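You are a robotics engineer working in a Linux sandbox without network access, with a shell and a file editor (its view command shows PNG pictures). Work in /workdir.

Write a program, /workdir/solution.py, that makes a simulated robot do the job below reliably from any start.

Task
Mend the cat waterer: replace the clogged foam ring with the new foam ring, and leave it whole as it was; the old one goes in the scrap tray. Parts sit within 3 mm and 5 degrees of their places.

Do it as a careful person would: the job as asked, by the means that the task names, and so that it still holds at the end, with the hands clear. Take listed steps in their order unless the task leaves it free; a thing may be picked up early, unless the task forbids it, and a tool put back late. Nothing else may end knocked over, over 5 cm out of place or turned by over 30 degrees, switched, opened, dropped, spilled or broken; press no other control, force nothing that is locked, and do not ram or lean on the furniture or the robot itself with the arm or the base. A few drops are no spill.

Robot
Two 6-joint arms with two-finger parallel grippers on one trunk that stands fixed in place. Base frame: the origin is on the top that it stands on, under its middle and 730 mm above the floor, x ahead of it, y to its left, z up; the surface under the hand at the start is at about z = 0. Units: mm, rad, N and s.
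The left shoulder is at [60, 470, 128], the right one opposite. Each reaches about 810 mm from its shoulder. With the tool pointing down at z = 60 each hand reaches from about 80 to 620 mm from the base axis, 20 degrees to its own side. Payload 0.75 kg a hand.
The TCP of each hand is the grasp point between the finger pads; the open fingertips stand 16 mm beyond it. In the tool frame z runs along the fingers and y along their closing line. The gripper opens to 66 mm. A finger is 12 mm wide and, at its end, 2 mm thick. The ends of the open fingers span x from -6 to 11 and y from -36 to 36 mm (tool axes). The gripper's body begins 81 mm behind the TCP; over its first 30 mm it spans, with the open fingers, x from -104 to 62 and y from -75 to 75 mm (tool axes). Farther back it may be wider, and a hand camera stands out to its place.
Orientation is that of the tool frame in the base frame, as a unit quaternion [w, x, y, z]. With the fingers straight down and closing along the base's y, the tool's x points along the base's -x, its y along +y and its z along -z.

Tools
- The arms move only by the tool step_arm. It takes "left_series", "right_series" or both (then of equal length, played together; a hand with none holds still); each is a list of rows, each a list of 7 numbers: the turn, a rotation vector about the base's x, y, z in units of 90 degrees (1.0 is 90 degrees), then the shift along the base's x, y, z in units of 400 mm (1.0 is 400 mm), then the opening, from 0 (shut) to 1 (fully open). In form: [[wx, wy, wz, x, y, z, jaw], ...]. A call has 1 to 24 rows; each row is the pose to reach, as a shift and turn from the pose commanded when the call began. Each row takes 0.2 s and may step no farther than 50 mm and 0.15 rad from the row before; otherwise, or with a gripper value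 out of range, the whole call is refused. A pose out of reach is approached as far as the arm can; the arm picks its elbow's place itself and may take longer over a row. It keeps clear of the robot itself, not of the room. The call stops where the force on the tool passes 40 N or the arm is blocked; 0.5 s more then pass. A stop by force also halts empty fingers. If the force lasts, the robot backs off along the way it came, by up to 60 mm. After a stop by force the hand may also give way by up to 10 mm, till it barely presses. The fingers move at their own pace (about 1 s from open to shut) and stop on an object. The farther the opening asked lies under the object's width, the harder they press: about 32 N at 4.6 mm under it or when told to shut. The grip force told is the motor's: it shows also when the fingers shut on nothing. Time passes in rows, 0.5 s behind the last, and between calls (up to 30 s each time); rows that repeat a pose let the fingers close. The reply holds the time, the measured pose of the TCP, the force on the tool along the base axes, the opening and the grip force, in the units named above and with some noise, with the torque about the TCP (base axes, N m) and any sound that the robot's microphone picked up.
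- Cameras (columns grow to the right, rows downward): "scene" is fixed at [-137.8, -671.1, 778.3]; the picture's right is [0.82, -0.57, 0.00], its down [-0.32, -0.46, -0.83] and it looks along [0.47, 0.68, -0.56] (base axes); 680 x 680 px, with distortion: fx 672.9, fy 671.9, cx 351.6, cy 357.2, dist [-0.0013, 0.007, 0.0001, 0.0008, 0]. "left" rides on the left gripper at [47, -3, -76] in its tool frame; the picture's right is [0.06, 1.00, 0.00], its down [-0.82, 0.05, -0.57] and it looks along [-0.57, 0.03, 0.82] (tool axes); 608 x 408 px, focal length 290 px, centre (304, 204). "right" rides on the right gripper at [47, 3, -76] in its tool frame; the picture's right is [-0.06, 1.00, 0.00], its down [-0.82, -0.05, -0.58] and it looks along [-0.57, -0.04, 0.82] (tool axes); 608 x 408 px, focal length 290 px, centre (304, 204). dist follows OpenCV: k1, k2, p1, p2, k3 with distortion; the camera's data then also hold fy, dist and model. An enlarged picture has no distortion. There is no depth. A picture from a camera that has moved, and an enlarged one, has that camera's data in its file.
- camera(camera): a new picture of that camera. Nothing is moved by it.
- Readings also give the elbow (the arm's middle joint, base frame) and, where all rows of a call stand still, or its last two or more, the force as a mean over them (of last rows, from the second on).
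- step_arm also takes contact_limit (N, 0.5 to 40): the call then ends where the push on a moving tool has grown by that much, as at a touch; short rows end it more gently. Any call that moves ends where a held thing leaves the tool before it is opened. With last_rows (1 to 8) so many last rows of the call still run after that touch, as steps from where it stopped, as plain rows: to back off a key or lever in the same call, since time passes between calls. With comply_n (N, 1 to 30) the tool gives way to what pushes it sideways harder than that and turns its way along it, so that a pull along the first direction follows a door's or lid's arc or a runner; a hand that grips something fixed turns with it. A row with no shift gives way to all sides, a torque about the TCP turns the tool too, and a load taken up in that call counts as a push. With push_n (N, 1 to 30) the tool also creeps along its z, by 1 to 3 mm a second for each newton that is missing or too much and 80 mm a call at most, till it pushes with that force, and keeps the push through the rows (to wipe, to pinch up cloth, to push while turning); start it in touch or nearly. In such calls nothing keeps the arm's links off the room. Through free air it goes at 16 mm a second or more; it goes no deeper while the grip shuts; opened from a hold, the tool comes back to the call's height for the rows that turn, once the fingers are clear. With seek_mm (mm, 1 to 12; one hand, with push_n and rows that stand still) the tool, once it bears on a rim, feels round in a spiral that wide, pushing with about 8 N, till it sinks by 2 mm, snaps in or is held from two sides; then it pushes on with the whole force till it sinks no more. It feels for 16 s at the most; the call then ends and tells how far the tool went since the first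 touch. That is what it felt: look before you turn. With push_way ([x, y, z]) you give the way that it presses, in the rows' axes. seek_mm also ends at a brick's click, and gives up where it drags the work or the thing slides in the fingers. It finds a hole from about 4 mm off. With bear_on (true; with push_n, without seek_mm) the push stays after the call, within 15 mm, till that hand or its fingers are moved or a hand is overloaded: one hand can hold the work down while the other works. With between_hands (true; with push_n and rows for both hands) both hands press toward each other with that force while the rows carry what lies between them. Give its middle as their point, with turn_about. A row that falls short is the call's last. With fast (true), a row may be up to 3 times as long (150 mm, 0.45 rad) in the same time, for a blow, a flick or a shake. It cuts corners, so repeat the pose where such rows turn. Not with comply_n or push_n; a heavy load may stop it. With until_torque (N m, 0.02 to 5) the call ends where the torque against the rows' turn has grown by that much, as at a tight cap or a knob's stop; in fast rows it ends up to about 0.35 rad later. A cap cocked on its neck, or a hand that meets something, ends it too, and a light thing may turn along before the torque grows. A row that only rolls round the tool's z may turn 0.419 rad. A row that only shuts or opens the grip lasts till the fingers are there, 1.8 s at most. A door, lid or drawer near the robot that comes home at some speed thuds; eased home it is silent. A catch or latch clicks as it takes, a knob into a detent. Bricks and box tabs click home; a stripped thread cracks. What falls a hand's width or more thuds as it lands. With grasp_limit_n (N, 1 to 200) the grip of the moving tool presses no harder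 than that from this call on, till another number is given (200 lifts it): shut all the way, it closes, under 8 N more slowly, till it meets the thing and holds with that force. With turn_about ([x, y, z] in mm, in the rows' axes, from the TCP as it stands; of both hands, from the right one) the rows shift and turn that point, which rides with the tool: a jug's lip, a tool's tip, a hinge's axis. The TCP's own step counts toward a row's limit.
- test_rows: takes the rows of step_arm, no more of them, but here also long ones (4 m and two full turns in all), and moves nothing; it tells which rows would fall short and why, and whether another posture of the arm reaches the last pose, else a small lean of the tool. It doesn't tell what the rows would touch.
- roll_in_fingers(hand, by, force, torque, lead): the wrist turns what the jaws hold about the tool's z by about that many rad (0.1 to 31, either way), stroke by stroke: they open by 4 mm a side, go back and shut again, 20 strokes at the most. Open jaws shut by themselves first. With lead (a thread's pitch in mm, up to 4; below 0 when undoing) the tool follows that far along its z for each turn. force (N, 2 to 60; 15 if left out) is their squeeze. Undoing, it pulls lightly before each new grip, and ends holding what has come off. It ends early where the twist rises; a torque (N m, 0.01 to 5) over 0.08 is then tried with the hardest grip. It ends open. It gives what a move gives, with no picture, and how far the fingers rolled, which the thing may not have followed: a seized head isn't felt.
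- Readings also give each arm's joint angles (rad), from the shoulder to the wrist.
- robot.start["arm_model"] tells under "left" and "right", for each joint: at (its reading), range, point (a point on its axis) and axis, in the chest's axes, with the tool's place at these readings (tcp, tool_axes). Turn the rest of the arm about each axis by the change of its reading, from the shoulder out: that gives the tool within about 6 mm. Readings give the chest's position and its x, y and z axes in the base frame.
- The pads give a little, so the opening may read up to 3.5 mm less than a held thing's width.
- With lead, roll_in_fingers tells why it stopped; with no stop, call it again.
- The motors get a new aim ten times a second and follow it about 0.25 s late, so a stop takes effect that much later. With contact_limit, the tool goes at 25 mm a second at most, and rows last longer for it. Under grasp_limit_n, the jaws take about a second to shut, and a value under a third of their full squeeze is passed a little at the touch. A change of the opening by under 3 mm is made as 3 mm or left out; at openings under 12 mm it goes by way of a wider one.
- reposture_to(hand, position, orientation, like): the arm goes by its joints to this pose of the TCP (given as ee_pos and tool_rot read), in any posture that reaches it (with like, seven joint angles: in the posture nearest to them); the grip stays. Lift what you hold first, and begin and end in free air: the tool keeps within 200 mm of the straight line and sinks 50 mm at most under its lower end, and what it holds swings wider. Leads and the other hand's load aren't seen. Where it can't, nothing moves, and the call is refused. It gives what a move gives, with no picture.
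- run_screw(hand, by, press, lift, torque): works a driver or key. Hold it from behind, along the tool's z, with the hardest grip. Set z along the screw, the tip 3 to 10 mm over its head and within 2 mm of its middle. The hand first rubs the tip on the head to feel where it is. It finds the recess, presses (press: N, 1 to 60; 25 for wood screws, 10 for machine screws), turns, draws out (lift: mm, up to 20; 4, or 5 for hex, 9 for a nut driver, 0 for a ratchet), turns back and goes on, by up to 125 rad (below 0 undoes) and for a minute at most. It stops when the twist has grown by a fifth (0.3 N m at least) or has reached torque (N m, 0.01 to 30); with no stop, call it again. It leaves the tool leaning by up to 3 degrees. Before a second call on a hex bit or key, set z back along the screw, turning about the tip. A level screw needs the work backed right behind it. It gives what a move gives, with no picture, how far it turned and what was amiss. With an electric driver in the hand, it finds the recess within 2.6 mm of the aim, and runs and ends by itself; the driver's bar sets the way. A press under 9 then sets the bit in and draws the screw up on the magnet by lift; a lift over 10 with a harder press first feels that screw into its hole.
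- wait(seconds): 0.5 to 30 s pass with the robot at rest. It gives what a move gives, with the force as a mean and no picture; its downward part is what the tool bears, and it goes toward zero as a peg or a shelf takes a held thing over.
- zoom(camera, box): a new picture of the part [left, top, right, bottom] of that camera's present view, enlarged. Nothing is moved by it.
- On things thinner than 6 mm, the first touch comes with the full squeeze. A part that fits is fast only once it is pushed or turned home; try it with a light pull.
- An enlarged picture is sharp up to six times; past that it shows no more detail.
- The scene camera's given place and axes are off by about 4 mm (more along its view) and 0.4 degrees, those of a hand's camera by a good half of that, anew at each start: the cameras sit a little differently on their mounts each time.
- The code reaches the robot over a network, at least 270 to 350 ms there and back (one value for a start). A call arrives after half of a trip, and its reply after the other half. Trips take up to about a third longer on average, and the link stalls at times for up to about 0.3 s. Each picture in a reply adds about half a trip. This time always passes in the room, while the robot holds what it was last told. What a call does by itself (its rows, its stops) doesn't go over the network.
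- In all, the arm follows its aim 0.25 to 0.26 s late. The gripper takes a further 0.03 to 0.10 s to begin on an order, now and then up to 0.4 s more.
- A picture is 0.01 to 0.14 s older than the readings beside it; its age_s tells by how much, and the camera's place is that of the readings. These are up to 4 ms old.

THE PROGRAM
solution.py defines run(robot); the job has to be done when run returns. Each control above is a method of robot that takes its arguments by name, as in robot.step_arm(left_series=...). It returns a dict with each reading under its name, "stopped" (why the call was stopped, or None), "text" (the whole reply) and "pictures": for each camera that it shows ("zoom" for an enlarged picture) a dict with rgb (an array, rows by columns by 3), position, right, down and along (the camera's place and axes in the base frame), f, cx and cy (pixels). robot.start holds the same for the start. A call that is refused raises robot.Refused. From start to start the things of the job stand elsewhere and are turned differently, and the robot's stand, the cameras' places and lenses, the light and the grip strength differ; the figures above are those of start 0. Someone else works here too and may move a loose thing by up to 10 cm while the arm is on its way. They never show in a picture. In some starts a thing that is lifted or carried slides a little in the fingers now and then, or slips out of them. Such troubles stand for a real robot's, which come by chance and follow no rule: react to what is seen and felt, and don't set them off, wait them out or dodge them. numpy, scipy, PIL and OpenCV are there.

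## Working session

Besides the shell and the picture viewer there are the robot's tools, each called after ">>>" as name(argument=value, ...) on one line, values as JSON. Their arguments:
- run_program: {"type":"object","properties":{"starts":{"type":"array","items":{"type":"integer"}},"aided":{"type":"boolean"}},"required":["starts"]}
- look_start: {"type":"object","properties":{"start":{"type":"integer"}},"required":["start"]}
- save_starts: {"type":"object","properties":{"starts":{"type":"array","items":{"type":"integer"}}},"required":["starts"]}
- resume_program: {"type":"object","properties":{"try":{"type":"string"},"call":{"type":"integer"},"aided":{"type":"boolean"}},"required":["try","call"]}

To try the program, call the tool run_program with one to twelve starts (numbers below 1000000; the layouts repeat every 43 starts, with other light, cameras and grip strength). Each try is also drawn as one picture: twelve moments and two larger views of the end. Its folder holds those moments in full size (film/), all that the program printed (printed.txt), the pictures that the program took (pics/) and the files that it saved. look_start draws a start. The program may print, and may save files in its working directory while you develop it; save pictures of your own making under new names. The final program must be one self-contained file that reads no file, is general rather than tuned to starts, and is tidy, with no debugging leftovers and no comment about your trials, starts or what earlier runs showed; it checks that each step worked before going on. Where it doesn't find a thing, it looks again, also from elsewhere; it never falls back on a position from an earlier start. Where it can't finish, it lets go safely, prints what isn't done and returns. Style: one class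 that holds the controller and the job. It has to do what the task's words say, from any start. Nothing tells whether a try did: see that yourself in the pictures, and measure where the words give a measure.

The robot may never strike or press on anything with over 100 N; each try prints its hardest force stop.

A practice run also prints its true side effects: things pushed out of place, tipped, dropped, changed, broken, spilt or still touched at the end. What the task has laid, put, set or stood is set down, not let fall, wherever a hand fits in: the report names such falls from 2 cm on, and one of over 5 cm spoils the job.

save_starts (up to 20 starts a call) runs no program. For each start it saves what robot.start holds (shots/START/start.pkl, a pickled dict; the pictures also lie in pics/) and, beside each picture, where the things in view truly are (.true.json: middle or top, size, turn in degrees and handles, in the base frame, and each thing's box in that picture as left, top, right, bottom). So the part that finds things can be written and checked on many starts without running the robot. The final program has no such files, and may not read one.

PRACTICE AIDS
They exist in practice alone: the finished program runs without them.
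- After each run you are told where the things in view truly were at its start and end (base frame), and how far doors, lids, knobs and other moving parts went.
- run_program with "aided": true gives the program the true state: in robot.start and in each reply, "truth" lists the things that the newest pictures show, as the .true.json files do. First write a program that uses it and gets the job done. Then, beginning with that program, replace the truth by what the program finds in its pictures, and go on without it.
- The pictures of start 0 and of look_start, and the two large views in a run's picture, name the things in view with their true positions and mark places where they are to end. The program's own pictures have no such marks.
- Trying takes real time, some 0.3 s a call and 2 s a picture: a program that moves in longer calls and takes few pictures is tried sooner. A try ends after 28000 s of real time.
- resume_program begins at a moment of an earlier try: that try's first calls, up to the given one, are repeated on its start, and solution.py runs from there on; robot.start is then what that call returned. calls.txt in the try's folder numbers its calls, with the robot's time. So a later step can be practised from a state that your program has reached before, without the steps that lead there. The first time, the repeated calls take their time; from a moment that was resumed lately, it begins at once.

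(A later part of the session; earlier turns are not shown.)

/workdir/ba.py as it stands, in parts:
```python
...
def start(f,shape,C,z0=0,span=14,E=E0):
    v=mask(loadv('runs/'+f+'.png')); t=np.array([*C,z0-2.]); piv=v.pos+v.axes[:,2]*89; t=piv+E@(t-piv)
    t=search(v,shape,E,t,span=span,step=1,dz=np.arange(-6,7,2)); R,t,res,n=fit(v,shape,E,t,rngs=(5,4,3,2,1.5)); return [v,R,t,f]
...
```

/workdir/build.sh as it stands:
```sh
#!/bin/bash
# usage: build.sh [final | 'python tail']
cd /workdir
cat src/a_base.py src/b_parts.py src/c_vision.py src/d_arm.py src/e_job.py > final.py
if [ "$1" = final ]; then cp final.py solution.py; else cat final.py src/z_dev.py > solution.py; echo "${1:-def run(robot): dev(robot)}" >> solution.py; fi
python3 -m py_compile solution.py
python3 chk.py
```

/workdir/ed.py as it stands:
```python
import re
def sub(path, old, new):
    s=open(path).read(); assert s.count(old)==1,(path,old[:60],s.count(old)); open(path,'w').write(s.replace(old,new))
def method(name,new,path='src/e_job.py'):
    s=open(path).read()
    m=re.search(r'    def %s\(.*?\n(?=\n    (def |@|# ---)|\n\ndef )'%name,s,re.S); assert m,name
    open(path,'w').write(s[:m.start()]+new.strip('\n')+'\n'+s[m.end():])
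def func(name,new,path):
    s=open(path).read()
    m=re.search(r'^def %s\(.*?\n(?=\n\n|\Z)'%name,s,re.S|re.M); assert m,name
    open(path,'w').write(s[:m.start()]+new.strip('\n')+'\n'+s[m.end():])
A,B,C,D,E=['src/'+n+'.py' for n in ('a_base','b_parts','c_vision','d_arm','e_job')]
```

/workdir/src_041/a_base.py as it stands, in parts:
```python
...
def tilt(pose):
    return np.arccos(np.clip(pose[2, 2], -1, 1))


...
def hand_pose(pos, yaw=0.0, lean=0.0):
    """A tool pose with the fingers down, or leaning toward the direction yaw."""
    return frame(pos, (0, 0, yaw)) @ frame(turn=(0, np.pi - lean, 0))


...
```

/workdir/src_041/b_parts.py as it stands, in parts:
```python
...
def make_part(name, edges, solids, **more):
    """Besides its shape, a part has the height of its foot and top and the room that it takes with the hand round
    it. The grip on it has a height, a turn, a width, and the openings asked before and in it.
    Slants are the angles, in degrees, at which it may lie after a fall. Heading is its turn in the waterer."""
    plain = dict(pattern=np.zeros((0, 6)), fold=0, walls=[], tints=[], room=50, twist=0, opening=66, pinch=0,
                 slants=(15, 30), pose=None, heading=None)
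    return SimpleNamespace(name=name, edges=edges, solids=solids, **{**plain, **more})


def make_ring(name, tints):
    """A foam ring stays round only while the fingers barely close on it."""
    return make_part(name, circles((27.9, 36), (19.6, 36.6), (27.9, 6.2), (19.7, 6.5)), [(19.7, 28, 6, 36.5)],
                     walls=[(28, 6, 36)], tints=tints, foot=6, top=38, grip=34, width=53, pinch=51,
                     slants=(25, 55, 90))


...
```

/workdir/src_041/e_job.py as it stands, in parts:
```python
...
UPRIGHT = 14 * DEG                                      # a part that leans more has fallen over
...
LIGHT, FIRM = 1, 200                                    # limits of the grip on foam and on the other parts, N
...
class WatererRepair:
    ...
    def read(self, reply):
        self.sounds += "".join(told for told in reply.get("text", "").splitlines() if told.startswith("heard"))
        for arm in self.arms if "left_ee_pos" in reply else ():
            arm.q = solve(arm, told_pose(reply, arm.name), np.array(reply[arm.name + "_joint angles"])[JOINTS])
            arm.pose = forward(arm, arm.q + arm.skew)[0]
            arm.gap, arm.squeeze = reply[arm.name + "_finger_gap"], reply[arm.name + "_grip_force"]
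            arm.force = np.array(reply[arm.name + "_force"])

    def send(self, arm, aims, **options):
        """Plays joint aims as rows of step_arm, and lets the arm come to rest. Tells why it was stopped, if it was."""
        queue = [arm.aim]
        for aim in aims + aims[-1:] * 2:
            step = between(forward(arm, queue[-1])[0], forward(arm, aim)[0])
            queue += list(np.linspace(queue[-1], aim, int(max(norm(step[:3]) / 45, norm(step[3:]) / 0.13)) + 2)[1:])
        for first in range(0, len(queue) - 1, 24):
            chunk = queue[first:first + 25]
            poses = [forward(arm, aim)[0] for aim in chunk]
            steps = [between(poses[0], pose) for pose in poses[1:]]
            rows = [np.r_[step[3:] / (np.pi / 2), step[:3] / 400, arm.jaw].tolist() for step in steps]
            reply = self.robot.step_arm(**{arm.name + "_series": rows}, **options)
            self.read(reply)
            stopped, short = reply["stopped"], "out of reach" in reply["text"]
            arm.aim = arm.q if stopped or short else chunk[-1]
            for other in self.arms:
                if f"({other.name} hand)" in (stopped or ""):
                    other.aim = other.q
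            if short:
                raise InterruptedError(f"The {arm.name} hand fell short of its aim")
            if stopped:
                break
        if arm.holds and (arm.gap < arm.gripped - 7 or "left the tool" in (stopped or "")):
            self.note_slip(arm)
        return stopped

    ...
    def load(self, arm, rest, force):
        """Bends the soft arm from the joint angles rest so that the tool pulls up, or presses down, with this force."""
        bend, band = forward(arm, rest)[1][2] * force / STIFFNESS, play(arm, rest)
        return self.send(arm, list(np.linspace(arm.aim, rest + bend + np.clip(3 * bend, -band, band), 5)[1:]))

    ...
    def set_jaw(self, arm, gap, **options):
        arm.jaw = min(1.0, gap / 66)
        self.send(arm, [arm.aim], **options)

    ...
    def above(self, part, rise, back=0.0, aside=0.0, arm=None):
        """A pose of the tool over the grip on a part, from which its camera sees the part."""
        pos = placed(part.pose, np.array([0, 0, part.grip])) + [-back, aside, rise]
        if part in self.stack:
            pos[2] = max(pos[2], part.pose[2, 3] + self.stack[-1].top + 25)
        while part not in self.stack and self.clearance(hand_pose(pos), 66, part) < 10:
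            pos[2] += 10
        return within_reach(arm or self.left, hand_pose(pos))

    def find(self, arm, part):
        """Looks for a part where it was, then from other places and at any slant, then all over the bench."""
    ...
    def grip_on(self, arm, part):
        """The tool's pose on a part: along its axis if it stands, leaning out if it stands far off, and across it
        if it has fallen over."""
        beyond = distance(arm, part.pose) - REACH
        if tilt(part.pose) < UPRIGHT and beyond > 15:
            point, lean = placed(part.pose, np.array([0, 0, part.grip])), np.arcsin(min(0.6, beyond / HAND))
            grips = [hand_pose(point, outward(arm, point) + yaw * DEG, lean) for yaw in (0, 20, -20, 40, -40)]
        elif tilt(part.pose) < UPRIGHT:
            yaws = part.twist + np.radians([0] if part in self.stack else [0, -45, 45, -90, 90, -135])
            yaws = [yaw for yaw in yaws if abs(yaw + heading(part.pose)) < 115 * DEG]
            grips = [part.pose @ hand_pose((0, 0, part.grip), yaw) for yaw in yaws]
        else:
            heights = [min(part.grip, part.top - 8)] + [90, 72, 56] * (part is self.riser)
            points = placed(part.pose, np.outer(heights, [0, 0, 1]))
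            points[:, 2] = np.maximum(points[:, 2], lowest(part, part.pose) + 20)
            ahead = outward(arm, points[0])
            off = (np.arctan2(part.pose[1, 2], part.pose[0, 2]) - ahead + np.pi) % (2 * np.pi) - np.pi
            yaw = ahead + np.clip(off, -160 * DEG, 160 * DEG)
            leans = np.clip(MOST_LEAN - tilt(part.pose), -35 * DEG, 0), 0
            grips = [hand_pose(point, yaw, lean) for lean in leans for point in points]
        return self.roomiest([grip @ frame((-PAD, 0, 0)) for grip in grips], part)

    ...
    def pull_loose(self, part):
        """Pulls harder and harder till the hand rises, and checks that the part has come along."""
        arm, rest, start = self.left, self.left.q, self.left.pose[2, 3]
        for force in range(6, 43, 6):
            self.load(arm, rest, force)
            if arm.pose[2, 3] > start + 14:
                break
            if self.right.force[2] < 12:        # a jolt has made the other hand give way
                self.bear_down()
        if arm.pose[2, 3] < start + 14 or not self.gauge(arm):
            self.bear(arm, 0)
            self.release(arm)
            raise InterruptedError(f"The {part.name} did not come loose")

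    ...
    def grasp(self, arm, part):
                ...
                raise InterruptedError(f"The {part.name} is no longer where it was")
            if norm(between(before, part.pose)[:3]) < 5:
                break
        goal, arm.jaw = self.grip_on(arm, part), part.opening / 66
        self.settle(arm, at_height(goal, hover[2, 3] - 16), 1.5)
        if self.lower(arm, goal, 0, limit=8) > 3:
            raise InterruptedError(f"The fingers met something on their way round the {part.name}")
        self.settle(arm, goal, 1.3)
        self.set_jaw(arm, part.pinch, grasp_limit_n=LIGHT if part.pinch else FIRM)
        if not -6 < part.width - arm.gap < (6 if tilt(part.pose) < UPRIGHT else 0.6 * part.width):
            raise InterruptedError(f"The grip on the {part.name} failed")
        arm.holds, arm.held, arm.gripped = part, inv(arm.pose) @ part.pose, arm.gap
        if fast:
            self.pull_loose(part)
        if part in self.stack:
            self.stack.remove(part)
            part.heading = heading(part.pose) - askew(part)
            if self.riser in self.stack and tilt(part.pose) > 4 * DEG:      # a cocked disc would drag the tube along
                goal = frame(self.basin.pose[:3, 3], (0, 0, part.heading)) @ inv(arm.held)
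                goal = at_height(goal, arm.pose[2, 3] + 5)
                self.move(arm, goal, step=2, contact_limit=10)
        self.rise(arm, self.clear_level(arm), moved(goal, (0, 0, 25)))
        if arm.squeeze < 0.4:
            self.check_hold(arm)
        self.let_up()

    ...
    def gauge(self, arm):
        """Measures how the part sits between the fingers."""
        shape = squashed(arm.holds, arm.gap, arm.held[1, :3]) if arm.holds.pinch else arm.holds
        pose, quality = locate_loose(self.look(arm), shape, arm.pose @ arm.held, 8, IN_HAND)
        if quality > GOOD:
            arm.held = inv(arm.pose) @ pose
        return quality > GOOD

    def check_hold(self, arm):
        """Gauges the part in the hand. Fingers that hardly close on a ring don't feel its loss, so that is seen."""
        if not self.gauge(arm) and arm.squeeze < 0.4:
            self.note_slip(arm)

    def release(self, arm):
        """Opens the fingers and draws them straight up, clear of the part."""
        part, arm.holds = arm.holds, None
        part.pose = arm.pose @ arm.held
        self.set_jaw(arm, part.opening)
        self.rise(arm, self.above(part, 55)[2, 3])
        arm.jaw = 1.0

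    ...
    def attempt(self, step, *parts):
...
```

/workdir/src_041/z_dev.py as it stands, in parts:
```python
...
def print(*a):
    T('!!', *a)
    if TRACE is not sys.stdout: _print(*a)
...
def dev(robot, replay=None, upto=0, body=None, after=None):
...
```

View /workdir/m.png

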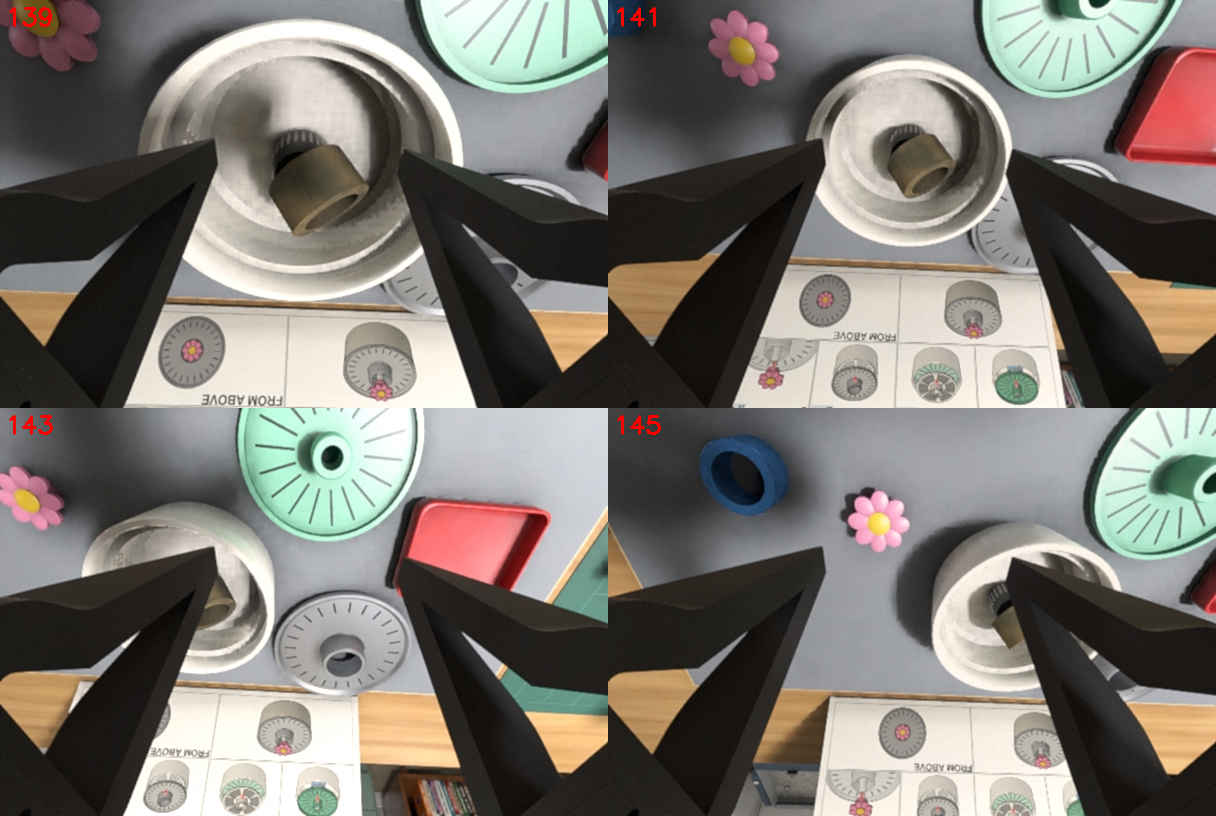

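```bash
cd /workdir && sed -n 1,205p src/c_vision.py
```

```text
# ---------------------------------------------------------------- pictures

def make_view(picture):
    """A picture with its camera's pose, and a mask of the pixels that count."""
    rgb = np.ascontiguousarray(picture["rgb"], np.uint8)
    pose = frame_of_axes(picture["position"], [picture["right"], picture["down"], picture["along"]])
    return SimpleNamespace(rgb=rgb, pose=pose, f=float(picture["f"]), maps={},
                           centre=np.array([picture["cx"], picture["cy"]]) - 0.5,
                           free=np.ones(rgb.shape[:2], np.float32))


def project(view, points):
    local = (points - view.pose[:3, 3]) @ view.pose[:3, :3]
    return local[..., :2] / np.maximum(local[..., 2:], 1.0) * view.f + view.centre


def sample(image, pixels):
    """The values of an image at these pixels; zero outside it."""
    flat = np.clip(pixels, -9, 9999).reshape(-1, 2).astype(np.float32)
    values = cv2.remap(image, np.resize(flat, (len(flat) // 1000 + 1, 1000, 2)), None, cv2.INTER_LINEAR)
    return values.reshape(-1, *image.shape[2:])[:len(flat)].reshape(pixels.shape[:-1] + image.shape[2:])


def slopes(view, blur):
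    """The structure tensor of the picture's colours, relative to the brightness around."""
    if blur not in view.maps:
        smooth = cv2.GaussianBlur(view.rgb.astype(np.float32), (0, 0), blur)
        dx, dy = (cv2.Sobel(smooth, -1, i, 1 - i, scale=blur / 8) for i in (1, 0))
        gain = view.free / (cv2.GaussianBlur(smooth.mean(2), (0, 0), 8) + 30) ** 2
        view.maps[blur] = np.dstack([(dx * dx).mean(2), (dx * dy).mean(2), (dy * dy).mean(2)]) * gain[..., None]
    return view.maps[blur]


def contrast(view, pixels, normals, blur):
    """How strongly the colour changes across these normals."""
    tensor, nx, ny = sample(slopes(view, blur), pixels), normals[..., 0], normals[..., 1]
    across = tensor[..., 0] * nx * nx + 2 * tensor[..., 1] * nx * ny + tensor[..., 2] * ny * ny
    along = tensor[..., 0] + tensor[..., 2] - across
    return np.sqrt(np.maximum(across - 2 * along, 0))


def colour_mask(view, name):
    """The pixels of this colour. Pale colours also count where the picture is overexposed."""
    if name not in view.maps:
        hue, width, least = COLOURS[name]
        hsv = cv2.cvtColor(cv2.GaussianBlur(view.rgb, (0, 0), 0.8).astype(np.float32) / 255, cv2.COLOR_RGB2HSV)
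        near = np.abs((hsv[..., 0] - hue + 180) % 360 - 180) < width
        washed_out = (hsv[..., 2] > 0.92) & (least < 0.38)
        view.maps[name] = (near & (hsv[..., 1] > least) & (hsv[..., 2] > 0.08) | washed_out) * view.free
    return view.maps[name]


def hidden(solids, points, eye):
    """Which points these solid rings hide from the eye."""
    ray, out = eye - points, np.zeros(len(points), bool)
    rise = np.where(np.abs(ray[:, 2]) < 1e-6, 1e-6, ray[:, 2])
    nearest = -(points[:, :2] * ray[:, :2]).sum(1) / ((ray[:, :2] ** 2).sum(1) + 1e-9)
    for r0, r1, z0, z1 in solids:
        ends = np.sort((np.array([[z0 + 0.6], [z1 - 0.6]]) - points[:, 2]) / rise, axis=0).clip(0, 1)
        a, b, c = (norm(points[:, :2] + ray[:, :2] * s[:, None], axis=1) for s in (*ends, nearest.clip(*ends)))
        out |= (ends[1] > ends[0]) & (c < r1 - 0.3) & (np.maximum(a, b) > r0 + 0.3)
    return out


def outline(view, shape, pose, edges, others=()):
    """Of these edges and the shape's walls, the points that nothing hides, and their normals in the picture."""
    eye = placed(inv(pose), view.pose[:3, 3])
    for r, z0, z1 in shape.walls if edges is not shape.pattern else ():
        side = np.arccos(min(1, r / (norm(eye[:2]) + 1e-6)))
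        for a in np.arctan2(eye[1], eye[0]) + np.array([side, -side] if side > 0.5 else []):
            x, y = r * np.cos(a), r * np.sin(a)
            edges = np.vstack([edges, line((x, y, z0), (x, y, z1), int(z1 - z0) // 3)])
    edges = edges[~hidden(shape.solids, edges[:, :3], eye)]
    for solids, place in others:
        local = inv(place)
        edges = edges[~hidden(solids, placed(local @ pose, edges[:, :3]), placed(local, view.pose[:3, 3]))]
    points = edges[:, :3]
    way = project(view, placed(pose, points + 0.1 * edges[:, 3:])) - project(view, placed(pose, points))
    return points, way[:, ::-1] * [-1, 1] / (norm(way, axis=1, keepdims=True) + 1e-9)


def without(view, parts):
    """The same view, in which the edges of these parts don't count."""
    free = view.free.copy()
    for part in parts:
        others = [(other.solids, other.pose) for other in parts if other is not part]
        points, _ = outline(view, part, part.pose, np.vstack([part.edges, part.pattern]), others)
        for pixel in project(view, placed(part.pose, points)).clip(-99, 9999).round().astype(int).tolist():
            cv2.circle(free, pixel, 3, 0, -1)
    return SimpleNamespace(**{**vars(view), "free": free, "maps": {}})


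def search(view, shape, pose, shifts, others, blur):
    """The shift of a pose at which the shape's plain edges and colours fit best, and how well."""
    points, normals = outline(view, shape, pose, shape.edges, others)
    score = np.ones(len(shifts))
    for name, spots in shape.tints:
        pixels = project(view, placed(pose, spots) + shifts[:, None])
        share = sample(colour_mask(view, name), pixels).sum(1) / (sample(view.free, pixels).sum(1) + 1)
        score *= np.minimum(1, 2 * share)
    keep, thin = score > 0.3, slice(None, None, len(points) // 200 + 1)
    if not keep.any() or len(points) < 8:
        return 0.0, pose
    pixels = project(view, placed(pose, points[thin]) + shifts[keep, None])
    strength, seen = contrast(view, pixels, normals[thin], blur), sample(view.free, pixels).sum(1)
    score = score[keep] * (strength / (strength + 0.03)).sum(1) / (seen + 0.25 * pixels.shape[1])
    return score.max(), moved(pose, shifts[keep][score.argmax()])


def align_pattern(view, shape, pose, others):
    """The pose turned about its axis, by the least angle, till its slots, spokes or petals fit."""
    def score(turned):
        points, normals = outline(view, shape, turned, shape.pattern, others)
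        pixels = project(view, placed(turned, points))[:, None] + normals[:, None] * span(1.5, 0.75)[:, None]
        strength = contrast(view, pixels, normals[:, None], 0.8)
        return (strength / (strength + 0.05)).sum() / (sample(view.free, pixels).sum() + 25)
    return max((pose @ frame(turn=(0, 0, a)) for a in span(np.pi / shape.fold, DEG)), key=score)


def match(view, shape, pose, reach, others):
    """For each edge point in sight, how far off along its normal the picture shows an edge, and how clearly."""
    points, normals = outline(view, shape, pose, np.vstack([shape.edges, shape.pattern]), others)
    pixels = project(view, placed(pose, points))
    seen = sample(view.free, pixels) > 0.99
    points, normals, pixels, steps = points[seen], normals[seen], pixels[seen], span(reach + 0.5, 0.5)
    strength = contrast(view, pixels[:, None] + normals[:, None] * steps[:, None], normals[:, None], 0.8)
    before, here, after = strength[:, :-2], strength[:, 1:-1], strength[:, 2:]
    clear = ((here >= before) & (here > after) & (here > 0.006)) * here / (here + 0.02)
    best = np.arange(len(points)), (clear * np.exp(-(steps[1:-1] / reach) ** 2)).argmax(1)
    bend = np.minimum(before[best] - 2 * here[best] + after[best], -1e-9)
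    off = steps[1:-1][best[1]] + np.clip(0.25 * (before[best] - after[best]) / bend, -0.5, 0.5)
    return points, normals, off, clear[best]


def refine(view, shape, pose, spread, others=(), reaches=(5, 3, 2, 1.5), prior=None):
    """Fits a pose to the picture's edges; spread tells how far (mm, rad) it may be off its prior.
    Gives the pose and the share of the outline that the picture bears out."""
    middle = frame((0, 0, shape.edges[:, 2].mean()))
    pose, prior = pose @ middle, (pose if prior is None else prior) @ middle
    spread, quality = np.array(spread, float), 0.0
    for reach in reaches:
        points, normals, off, clear = match(view, shape, pose @ inv(middle), reach, others)
        if len(points) < 20:
            return pose @ inv(middle), 0.0
        points = points - middle[:3, 3]

        def across(candidate):
            return (project(view, placed(candidate, points)) * normals).sum(1)
        target = across(pose) + off
        nudges = np.diag([0.1, 0.1, 0.1, 1e-3, 1e-3, 1e-3])
        slope = np.array([(across(moved(pose, n[:3], n[3:])) - across(pose)) / n.sum() for n in nudges]).T
        for _ in range(5):
            miss = target - across(pose)
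            weight = clear ** 2 / (1 + (4 * miss / reach) ** 2) * min(1, 150 / len(points))
            step = np.linalg.solve(slope.T * weight @ slope + np.diag(spread ** -2),
                                   slope.T * weight @ miss + between(pose, prior) / spread ** 2)
            pose = moved(pose, step[:3], step[3:])
        quality = (np.minimum(1, 2 * clear) * np.exp(-(miss / 0.8) ** 2)).sum() / (len(points) + 10)
    return pose @ inv(middle), quality


def scan(view, shape, guess, reach, rise, others, blur=1.6):
    """Searches within reach of a guess, tile by tile, since the outline changes with the line of sight."""
    step = 1.4 * blur * norm(placed(guess, shape.edges[:, :3]).mean(0) - view.pose[:3, 3]) / view.f
    count = int(np.ceil(reach / 45))
    tiles = (np.arange(count) * 2 + 1 - count) * reach / count
    shifts = grid(span(reach / count, step), span(reach / count, step), span(rise, 2 * step))
    return [search(view, shape, moved(guess, tile), shifts, others, blur) for tile in grid(tiles, tiles, [0])]


def best_of(finds, count):
    return [pose for score, pose in sorted(finds, key=lambda find: -find[0])[:count] if score > 0]


def locate(view, shape, guess, reach, spread, others=()):
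    """The pose of a shape within reach of a guess, and the share of its outline that the picture bears out."""
    middle = frame((0, 0, shape.edges[:, 2].mean()))

    def fit(pose, reaches):
        pose = align_pattern(view, shape, pose, others) if shape.fold else pose
        turn = frame(turn=(0, 0, heading(inv(guess) @ pose)))
        prior = moved(guess @ turn, between(guess @ middle, pose @ middle)[:3] * [1, 1, 0])
        return refine(view, shape, pose, spread, others, reaches, prior)
    fits = [fit(pose, (5, 3, 2, 1.5)) for pose in best_of(scan(view, shape, guess, reach, spread[2], others), 3)]
    best, quality = max(fits + [(guess, 0.0)], key=lambda found: found[1])
    for _ in range(4):      # circles one within another mislead the fit, so it is also begun nearer, farther and tipped
        if not 0.2 < quality < 0.85:
            break
        ray, before = (best @ middle - view.pose)[:3, 3], quality
        tip = ray * [1, 1, 0] / norm(ray[:2]) * spread[4]
        nudges = [np.r_[ray * 0.02, 0, 0, 0], np.r_[0, 0, 0, np.cross(tip, [0, 0, 1])], np.r_[0, 0, 0, tip]]
        for nudge in [sign * nudge for nudge in nudges for sign in (-1, 1)] + [np.zeros(6)]:
            start = moved(best @ middle, nudge[:3], nudge[3:]) @ inv(middle)
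            best, quality = max((best, quality), fit(start, (2.5, 2, 1.5)), key=lambda found: found[1])
        if quality < before + 0.01:
            break
    return best, quality


def locate_loose(view, shape, guess, reach, spread, others=()):
    """Locates a shape that may also have tipped, or lie higher or lower than it should."""
    pose, quality = locate(view, shape, guess, reach, spread, others)
    if quality < 0.6:
        other, rival = locate(view, shape, guess, reach, TIPPED, others)
        if rival > quality + 0.08:
```

```bash
cd /workdir && sed -n 205,232p src/c_vision.py; cat dr.py t_fall.py | cut -c1-200; cat plans.txt | cut -c1-300
```

```text
        if rival > quality + 0.08:
            return other, rival
    return pose, quality


def locate_fallen(view, part, places, known):
    """Locates a part that may lie at any slant, within reach of one of these places and at about its height.
    What the known parts hide of it, and what the picture doesn't show, counts against a fit."""
    view, others = without(view, known), [(other.solids, other.pose) for other in known]
    turns = [np.zeros(3)] + [slant * DEG * np.array([np.cos(a), np.sin(a), 0]) for slant in part.slants
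                             for a in span(np.pi, 0.3 / np.sin(slant * DEG))[1:]]
    fits, edges = [(part.pose, 0.0)], np.vstack([part.edges, part.pattern])
    for place, reach in places:
        guesses = [resting(part, frame(turn=turn), place) for turn in turns]
        finds = [find for guess in guesses for find in scan(view, part, guess, reach, 0, others, 2.2)]
        for guess in best_of(finds, 6):
            pose, quality = locate(view, part, guess, 4, FALLEN, others)
            shown = sample(view.free, project(view, placed(pose, outline(view, part, pose, edges, others)[0]))).sum()
            fits.append((pose, quality * np.sqrt(shown / len(outline(view, part, pose, edges)[0]))))
    return max(fits, key=lambda found: found[1])


def locate_scrap_tray(view):
    """The pose of the red tray's rim, or None."""
    xs, ys = np.arange(-100, 800, 2.0), np.arange(-500, 900, 2.0)
    red = sample(colour_mask(view, "red"), project(view, grid(xs, ys, [30]))).reshape(len(xs), -1) > 0.5
    red = cv2.morphologyEx(red.astype(np.uint8), cv2.MORPH_CLOSE, np.ones((5, 5)))
    best, pose = 0.8, None
"""dump the fits of a run (with its own solution.py) to /tmp/RUN.pkl for offline vision work"""
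import sys,io,contextlib,pickle,re
def load(run):
    src=open(f'/workdir/runs/{run}/solution.py').read(); g={'OFFLINE':True,'SEEN':[]}; buf=io.StringIO()
    src=src.replace('def run(robot): dev(robot,','def run(robot): dev(None,').replace('def run(robot): dev(robot)','def run(robot): dev(None)')
    with contextlib.redirect_stdout(buf):
        exec(compile(src,'s','exec'),g); Tape=g['Tape']
        class T2(Tape):
            def __init__(s,robot,replay=None,upto=0): Tape.__init__(s,None,run,10**6)
        g['Tape']=T2
        class R: start=pickle.load(open(f'/workdir/runs/{run}/log.pkl','rb'))[0][2]
        try: g['run'](R)
        except SystemExit: pass
    return g
if __name__=='__main__':
    for run in sys.argv[1:]:
        g=load(run); out=[]
        for n,v,sh,T,q,a,k in g['SEEN']: v.maps={}; out.append((n,v,sh,T,q,a,k))
        pickle.dump(out,open(f'/tmp/{run}.pkl','wb'))
exec(open('lib.py').read())
import sys
S=pickle.load(open('/tmp/028_start11.pkl','rb'))
parts=make_parts(); basin,pump,old,new,riser=parts[:5]
for n in (164,166,168,171,177):
    E=[e for e in S if e[0]==n]; v=E[0][1]; v.maps={}
    for p in (basin,pump,old): p.pose=frame((360,201,7.8))
    known=[basin,pump,old]; others=[(o.solids,o.pose) for o in known]
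    c=np.array([416,230,71.]); az=np.arctan2(29,56)
    g=frame(turn=38*DEG*np.array([-np.sin(az),np.cos(az),0])); g=moved(g,c-placed(g,np.array([0,0,80.5])))
    w=without(v,known)
    p1,q1=locate(v,riser,g,6,FALLEN,others); p2,q2=locate(w,riser,g,6,FALLEN,others)
    edges=riser.edges
    shown=sample(w.free, project(w, placed(p2, outline(w, riser, p2, edges, others)[0]))).sum()/len(outline(w,riser,p2,edges)[0])
    t=time.time(); riser.pose=frame((360,201,7.8))
    p3,q3=locate_fallen(v,riser,[(np.array([360,201,7.8])+[0,0,f],80) for f in (6,35,65)],known)
    print(n,placed(p1,np.array([0,0,80.5])),round(tilt(p1)/DEG),round(q1,2),'| masked',round(q2,2),round(shown,2),'| search',placed(p3,np.array([0,0,80.5])),round(tilt(p3)/DEG),round(q3,2),round(time.
PLANS=[
 {('flower spout',2):(0,0,35,62,20), ('riser tube',2):(0,0,35,62,25), ('new foam ring',1):(0,0,40,65,25)},
 {('flower spout',1):(3,3,145,0,0), ('riser tube',1):(4,2,85,0,0), ('clogged foam ring',1):(8,5,70,0,0), ('filter tray',1):(3,3,0,0,0)}]
def run(robot): dev(robot, body=mishaps(PLANS[int(round(robot.start['left_ee_pos'][0]*10))%2]))
```

```bash
cd /workdir && for r in 019 020; do awk '$1>158' runs/${r}_start17/trace.txt | grep -v '^left\|^right\|calls' | sed 's/  */ /g' | cut -c1-110 | head -34; done; ls runs/019_start17 runs/020_start17
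```

```text
159 L set_jaw [129.7 -27.5 38.5] F [0.07, -0.4, 1.46] gap 20.9 0.0 
160 L set_jaw [128.9 -27.7 37.9] F [0.1, -0.03, 2.51] gap 6.2 22.9 
161 L [128.9 -27. 37.5] F [-0.29, 1.3, 2.89] gap 7.0 3.4 
162 f1 ([131.0, -52.0, 16.0], [56.0, 56.0, 32.0], 0)
163 L set_jaw [128.8 -27.2 36.4] F [0.45, -0.66, 1.88] gap 20.2 0.0 
164 L set_jaw [128.8 -26.4 36.3] F [-0.32, 2.38, 0.95] gap 5.7 3.5 
165 L [128.9 -26.4 36.3] F [0.02, 0.77, 1.54] gap 6.8 3.9 
166 f2 ([132.0, -52.0, 16.0], [56.0, 56.0, 32.0], 0)
167 L set_jaw [129. -26.4 36.3] F [-0.1, 0.56, 1.14] gap 20.0 0.0 
168 L set_jaw [128.7 -26.2 36. ] F [-0.26, 2.65, 0.77] gap 8.6 2.0 
169 L [128.9 -26.1 36. ] F [-0.65, 3.64, 0.8] gap 8.4 1.6 row 1 (left hand): the held thing left the tool; the
170 p85 ([132.0, -51.0, 16.0], [56.0, 56.0, 32.0], 0)
171 L set_jaw [129. -26.6 36. ] F [-0.16, 1.07, -0.33] gap 20.5 0.1 
172 L set_jaw [128.3 -26.5 36. ] F [-0.19, -0.37, 3.47] gap 5.5 6.1 
173 L [128.3 -26.4 36. ] F [-0.14, -1.17, 2.19] gap 6.2 7.6 
174 f5 ([131.0, -52.0, 16.0], [56.0, 56.0, 32.0], 0)
175 L travel/move [364.6 173.1 124.8] F [0.8, -0.9, 1.5] gap 6.4 6.9 
176 L settle/move [355.8 174.5 97.7] F [0.2, 0.1, 1.4] gap 6.4 6.3 
177 L settle/move [360.2 174.8 96.3] F [-1.4, 0.6, 0.8] gap 6.4 6.7 
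178 L settle/move [358.1 176. 96.9] F [1.2, -0.8, -1.9] gap 6.4 6.8 
179 L settle/move [359.3 175.1 97.7] F [2.3, -2.1, 0.1] gap 6.4 7.1 
180 above ([360.0, 152.0, 80.0], [56.0, 56.0, 32.0], 0)
181 L lower/move [359. 178.6 80.9] F [-2.0, 1.6, 0.1] gap 6.6 5.4 row 8 (left hand): touch; the commanded pose
182 L lower/move [359.6 179.3 79. ] F [-2.0, 2.2, 0.1] gap 7.3 5.4 row 2 (left hand): touch; the commanded pos
183 L lower/move [360.2 180.4 74.7] F [-0.7, 1.0, 0.9] gap 7.7 5.8 row 3 (left hand): touch; the commanded pos
184 L lower/move [361.4 182. 68.9] F [-1.4, 0.8, -0.2] gap 9.0 4.1 row 3 (left hand): touch; the commanded pos
185 down ([362.0, 159.0, 63.0], [56.0, 56.0, 32.0], 5)
186 L release/set_jaw [361.1 182. 69.1] F [-0.51, 0.12, -0.22] gap 20.2 0.1 
187 L release/move [366.4 182.4 125. ] F [-0.1, -0.6, -1.8] gap 20.2 0.0 
188 after ([363.0, 160.0, 53.0], [56.0, 56.0, 32.0], 33)
159 L set_jaw [128.8 -27.6 38.2] F [-0.13, 0.35, 2.89] gap 6.4 23.2 
160 L travel/move [358.6 176.5 113.2] F [0.2, 0.3, 1.4] gap 6.2 7.2 
161 L settle/move [360.7 175.1 98.8] F [0.0, -1.0, 0.7] gap 6.2 7.0 
162 L settle/move [359.7 174.5 98.9] F [3.6, -1.7, -1.2] gap 6.2 7.5 
163 above ([360.0, 151.0, 80.0], [56.0, 56.0, 32.0], 0)
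164 L settle/move [358.9 173. 86.2] F [0.1, 0.0, 0.3] gap 6.2 6.7 
165 L settle/move [360.4 173.1 85.2] F [-2.9, 2.4, 0.1] gap 6.2 6.8 
166 L settle/move [360. 173.9 87.7] F [3.3, -2.8, 0.1] gap 6.2 7.0 
167 L settle/move [359.8 173.3 85.4] F [-2.3, 1.3, -0.4] gap 6.2 7.2 
168 near ([361.0, 150.0, 66.0], [56.0, 56.0, 32.0], 0)
169 L move [360.1 174.3 82.1] F [-1.5, 2.5, 1.5] gap 6.6 6.3 
170 d5 ([361.0, 151.0, 64.0], [56.0, 56.0, 32.0], 2)
171 L move [360.4 173.8 78. ] F [0.9, 1.7, 3.5] gap 7.7 6.3 
172 d10 ([362.0, 150.0, 64.0], [56.0, 56.0, 32.0], 7)
173 L move [358. 172.8 69.3] F [0.3, 3.1, 5.6] gap 8.6 6.2 
174 d16 ([359.0, 150.0, 62.0], [56.0, 56.0, 32.0], 8)
175 L move [359.2 173.3 61.5] F [-3.5, 4.9, 12.2] gap 9.2 5.3 
176 d26 ([360.0, 151.0, 62.0], [56.0, 56.0, 32.0], 9)
177 L release/set_jaw [359.7 175.8 61.8] F [-2.58, 6.77, 16.76] gap 18.7 0.0 
178 L release/move [357.1 176.4 111.9] F [0.8, 0.9, -2.1] gap 20.0 0.1 
179 after ([361.0, 154.0, 53.0], [56.0, 56.0, 32.0], 17)
runs/019_start17:
calls.txt
film.png
log.pkl
printed.txt
solution.py
trace.txt
x_162_f1.png
x_166_f2.png
x_170_p85.png
x_174_f5.png
x_180_above.png
x_185_down.png
x_188_after.png

runs/020_start17:
calls.txt
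film.png
log.pkl
printed.txt
solution.py
trace.txt
x_163_above.png
x_168_near.png
x_170_d5.png
x_172_d10.png
x_174_d16.png
x_176_d26.png
x_179_after.png
```

```bash
cd /workdir && cat > e1.py <<'E'
from ed import *
sub(B,'''and a width, and the openings asked before and in it.''' if False else '''a turn, a width, and the openings asked before and in it.''','''a turn and a width, and the fingers come at it with a given opening.''')
sub(B,'opening=66, pinch=0,','opening=66, soft=False,')
sub(B,'''    """A foam ring stays round only while the fingers barely close on it."""
''','')
sub(B,'width=53, pinch=51,','width=51, soft=True,')
sub(E,'self.set_jaw(arm, part.pinch, grasp_limit_n=LIGHT if part.pinch else FIRM)','self.set_jaw(arm, 0, grasp_limit_n=LIGHT if part.soft else FIRM)')
sub(E,'''        if arm.squeeze < 0.4:
            self.check_hold(arm)
''','')
method('check_hold','')
s=open(E).read().replace('self.check_hold(arm)','self.gauge(arm)').replace('.pinch','.soft').replace('\n\n\n\n    def release','\n\n    def release'); open(E,'w').write(s)
sub(E,'''            arm.gap, arm.squeeze = reply[arm.name + "_finger_gap"], reply[arm.name + "_grip_force"]
            arm.force = np.array(reply[arm.name + "_force"])''','''            arm.gap, arm.force = reply[arm.name + "_finger_gap"], np.array(reply[arm.name + "_force"])''')
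sub(E,'''        if arm.holds and (arm.gap < arm.gripped - 7 or "left the tool" in (stopped or "")):
''','''        if arm.holds and "left the tool" in (stopped or ""):
            self.read(self.robot.wait(seconds=1.5))     # if it has, the fingers shut
        if arm.holds and arm.gap < arm.gripped - (14 if arm.holds.soft else 7):
''')
sub(E,'''(6 if tilt(part.pose) < UPRIGHT else 0.6 * part.width)''','''(0.6 * part.width if part.soft or tilt(part.pose) > UPRIGHT else 6)''')
sub(E,'''            heights = [min(part.grip, part.top - 8)] + [90, 72, 56] * (part is self.riser)
''','''            heights = [min(part.grip, part.top - (14 if part.soft else 8))] + [90, 72, 56] * (part is self.riser)
''')
sub(E,'hand_pose(pos))\n\n    def find','hand_pose(pos, np.arctan2(-aside, back)))\n\n    def find')
E
python3 e1.py; cat > tail1.py <<'E'
def x(job,tape):
    for i in range(5):
        job.attempt(job.put_on, job.new_ring)
        t=tape.truth.get("new foam ring"); print("cycle",i,t and (t["centre"],t["tilt"]))
def run(robot):
    for r,n in (("041_start56",141),("041_start58",147),("041_start64",163)):
        log=pickle.load(open(f"/workdir/runs/{r}/log.pkl","rb"))
        for k in range(n-8,n+8):
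            if abs(log[k][2].get("time",0)-robot.start["time"])<.15 and norm(np.subtract(log[k][2]["left_ee_pos"],robot.start["left_ee_pos"]))<1: return dev(robot,r,k,after=x)
E
./build.sh "$(cat tail1.py)"; for r in 56 58 64; do grep 'find_scrap_tray' runs/041_start$r/trace.txt | tail -1 | cut -c1-60; done
```

```text
137 L scrap_old_ring/find_scrap_tray/travel/move [257.4 415.
144 L scrap_old_ring/find_scrap_tray/travel/move [256.8 414.
138 L scrap_old_ring/find_scrap_tray/travel/move [251.4 415.
```

```bash
cd /workdir && ls && wc -l src/*.py && cat tail1.py && cat build.sh
```

```text
__pycache__
an.py
arm.py
b1.py
b2.py
b3.py
b4.py
b5.py
ba.py
ba2.py
ba3.py
ba4.py
bm.py
bs.py
build.sh
cache
chk.py
devlib.py
devlib2.py
dj.py
dr.py
dr2.py
e1.py
ed.py
ev.py
exp.py
explib.py
f1.py
f2.py
f3.py
final.py
fr.py
g1.py
g2.py
geo.py
hd.py
k1.py
lib.py
m.png
mont.py
o1.py
o2.py
o3.py
pi.py
pics
pj.py
plans.txt
rf.py
rg.py
rp.py
rt.py
runs
shots
sim0.py
sl.py
solution.py
src
src_026
src_027
src_029
src_030
src_031
src_034
src_035
src_041
st.sh
start0
summ.py
t_anch.py
t_anch2.py
t_anch3.py
t_anch4.py
t_cam.py
t_disc.py
t_fall.py
t_mv.py
t_pump.py
t_pump2.py
t_pump3.py
t_scene.py
t_spot.py
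t_tip.py
tail1.py
tr.sh
vis.py
x1.py
   70 src/a_base.py
  137 src/b_parts.py
  253 src/c_vision.py
  109 src/d_arm.py
  731 src/e_job.py
  100 src/z_dev.py
 1400 total
def x(job,tape):
    for i in range(5):
        job.attempt(job.put_on, job.new_ring)
        t=tape.truth.get("new foam ring"); print("cycle",i,t and (t["centre"],t["tilt"]))
def run(robot):
    for r,n in (("041_start56",141),("041_start58",147),("041_start64",163)):
        log=pickle.load(open(f"/workdir/runs/{r}/log.pkl","rb"))
        for k in range(n-8,n+8):
            if abs(log[k][2].get("time",0)-robot.start["time"])<.15 and norm(np.subtract(log[k][2]["left_ee_pos"],robot.start["left_ee_pos"]))<1: return dev(robot,r,k,after=x)
#!/bin/bash
# usage: build.sh [final | 'python tail']
cd /workdir
cat src/a_base.py src/b_parts.py src/c_vision.py src/d_arm.py src/e_job.py > final.py
if [ "$1" = final ]; then cp final.py solution.py; else cat final.py src/z_dev.py > solution.py; echo "${1:-def run(robot): dev(robot)}" >> solution.py; fi
python3 -m py_compile solution.py
python3 chk.py
```

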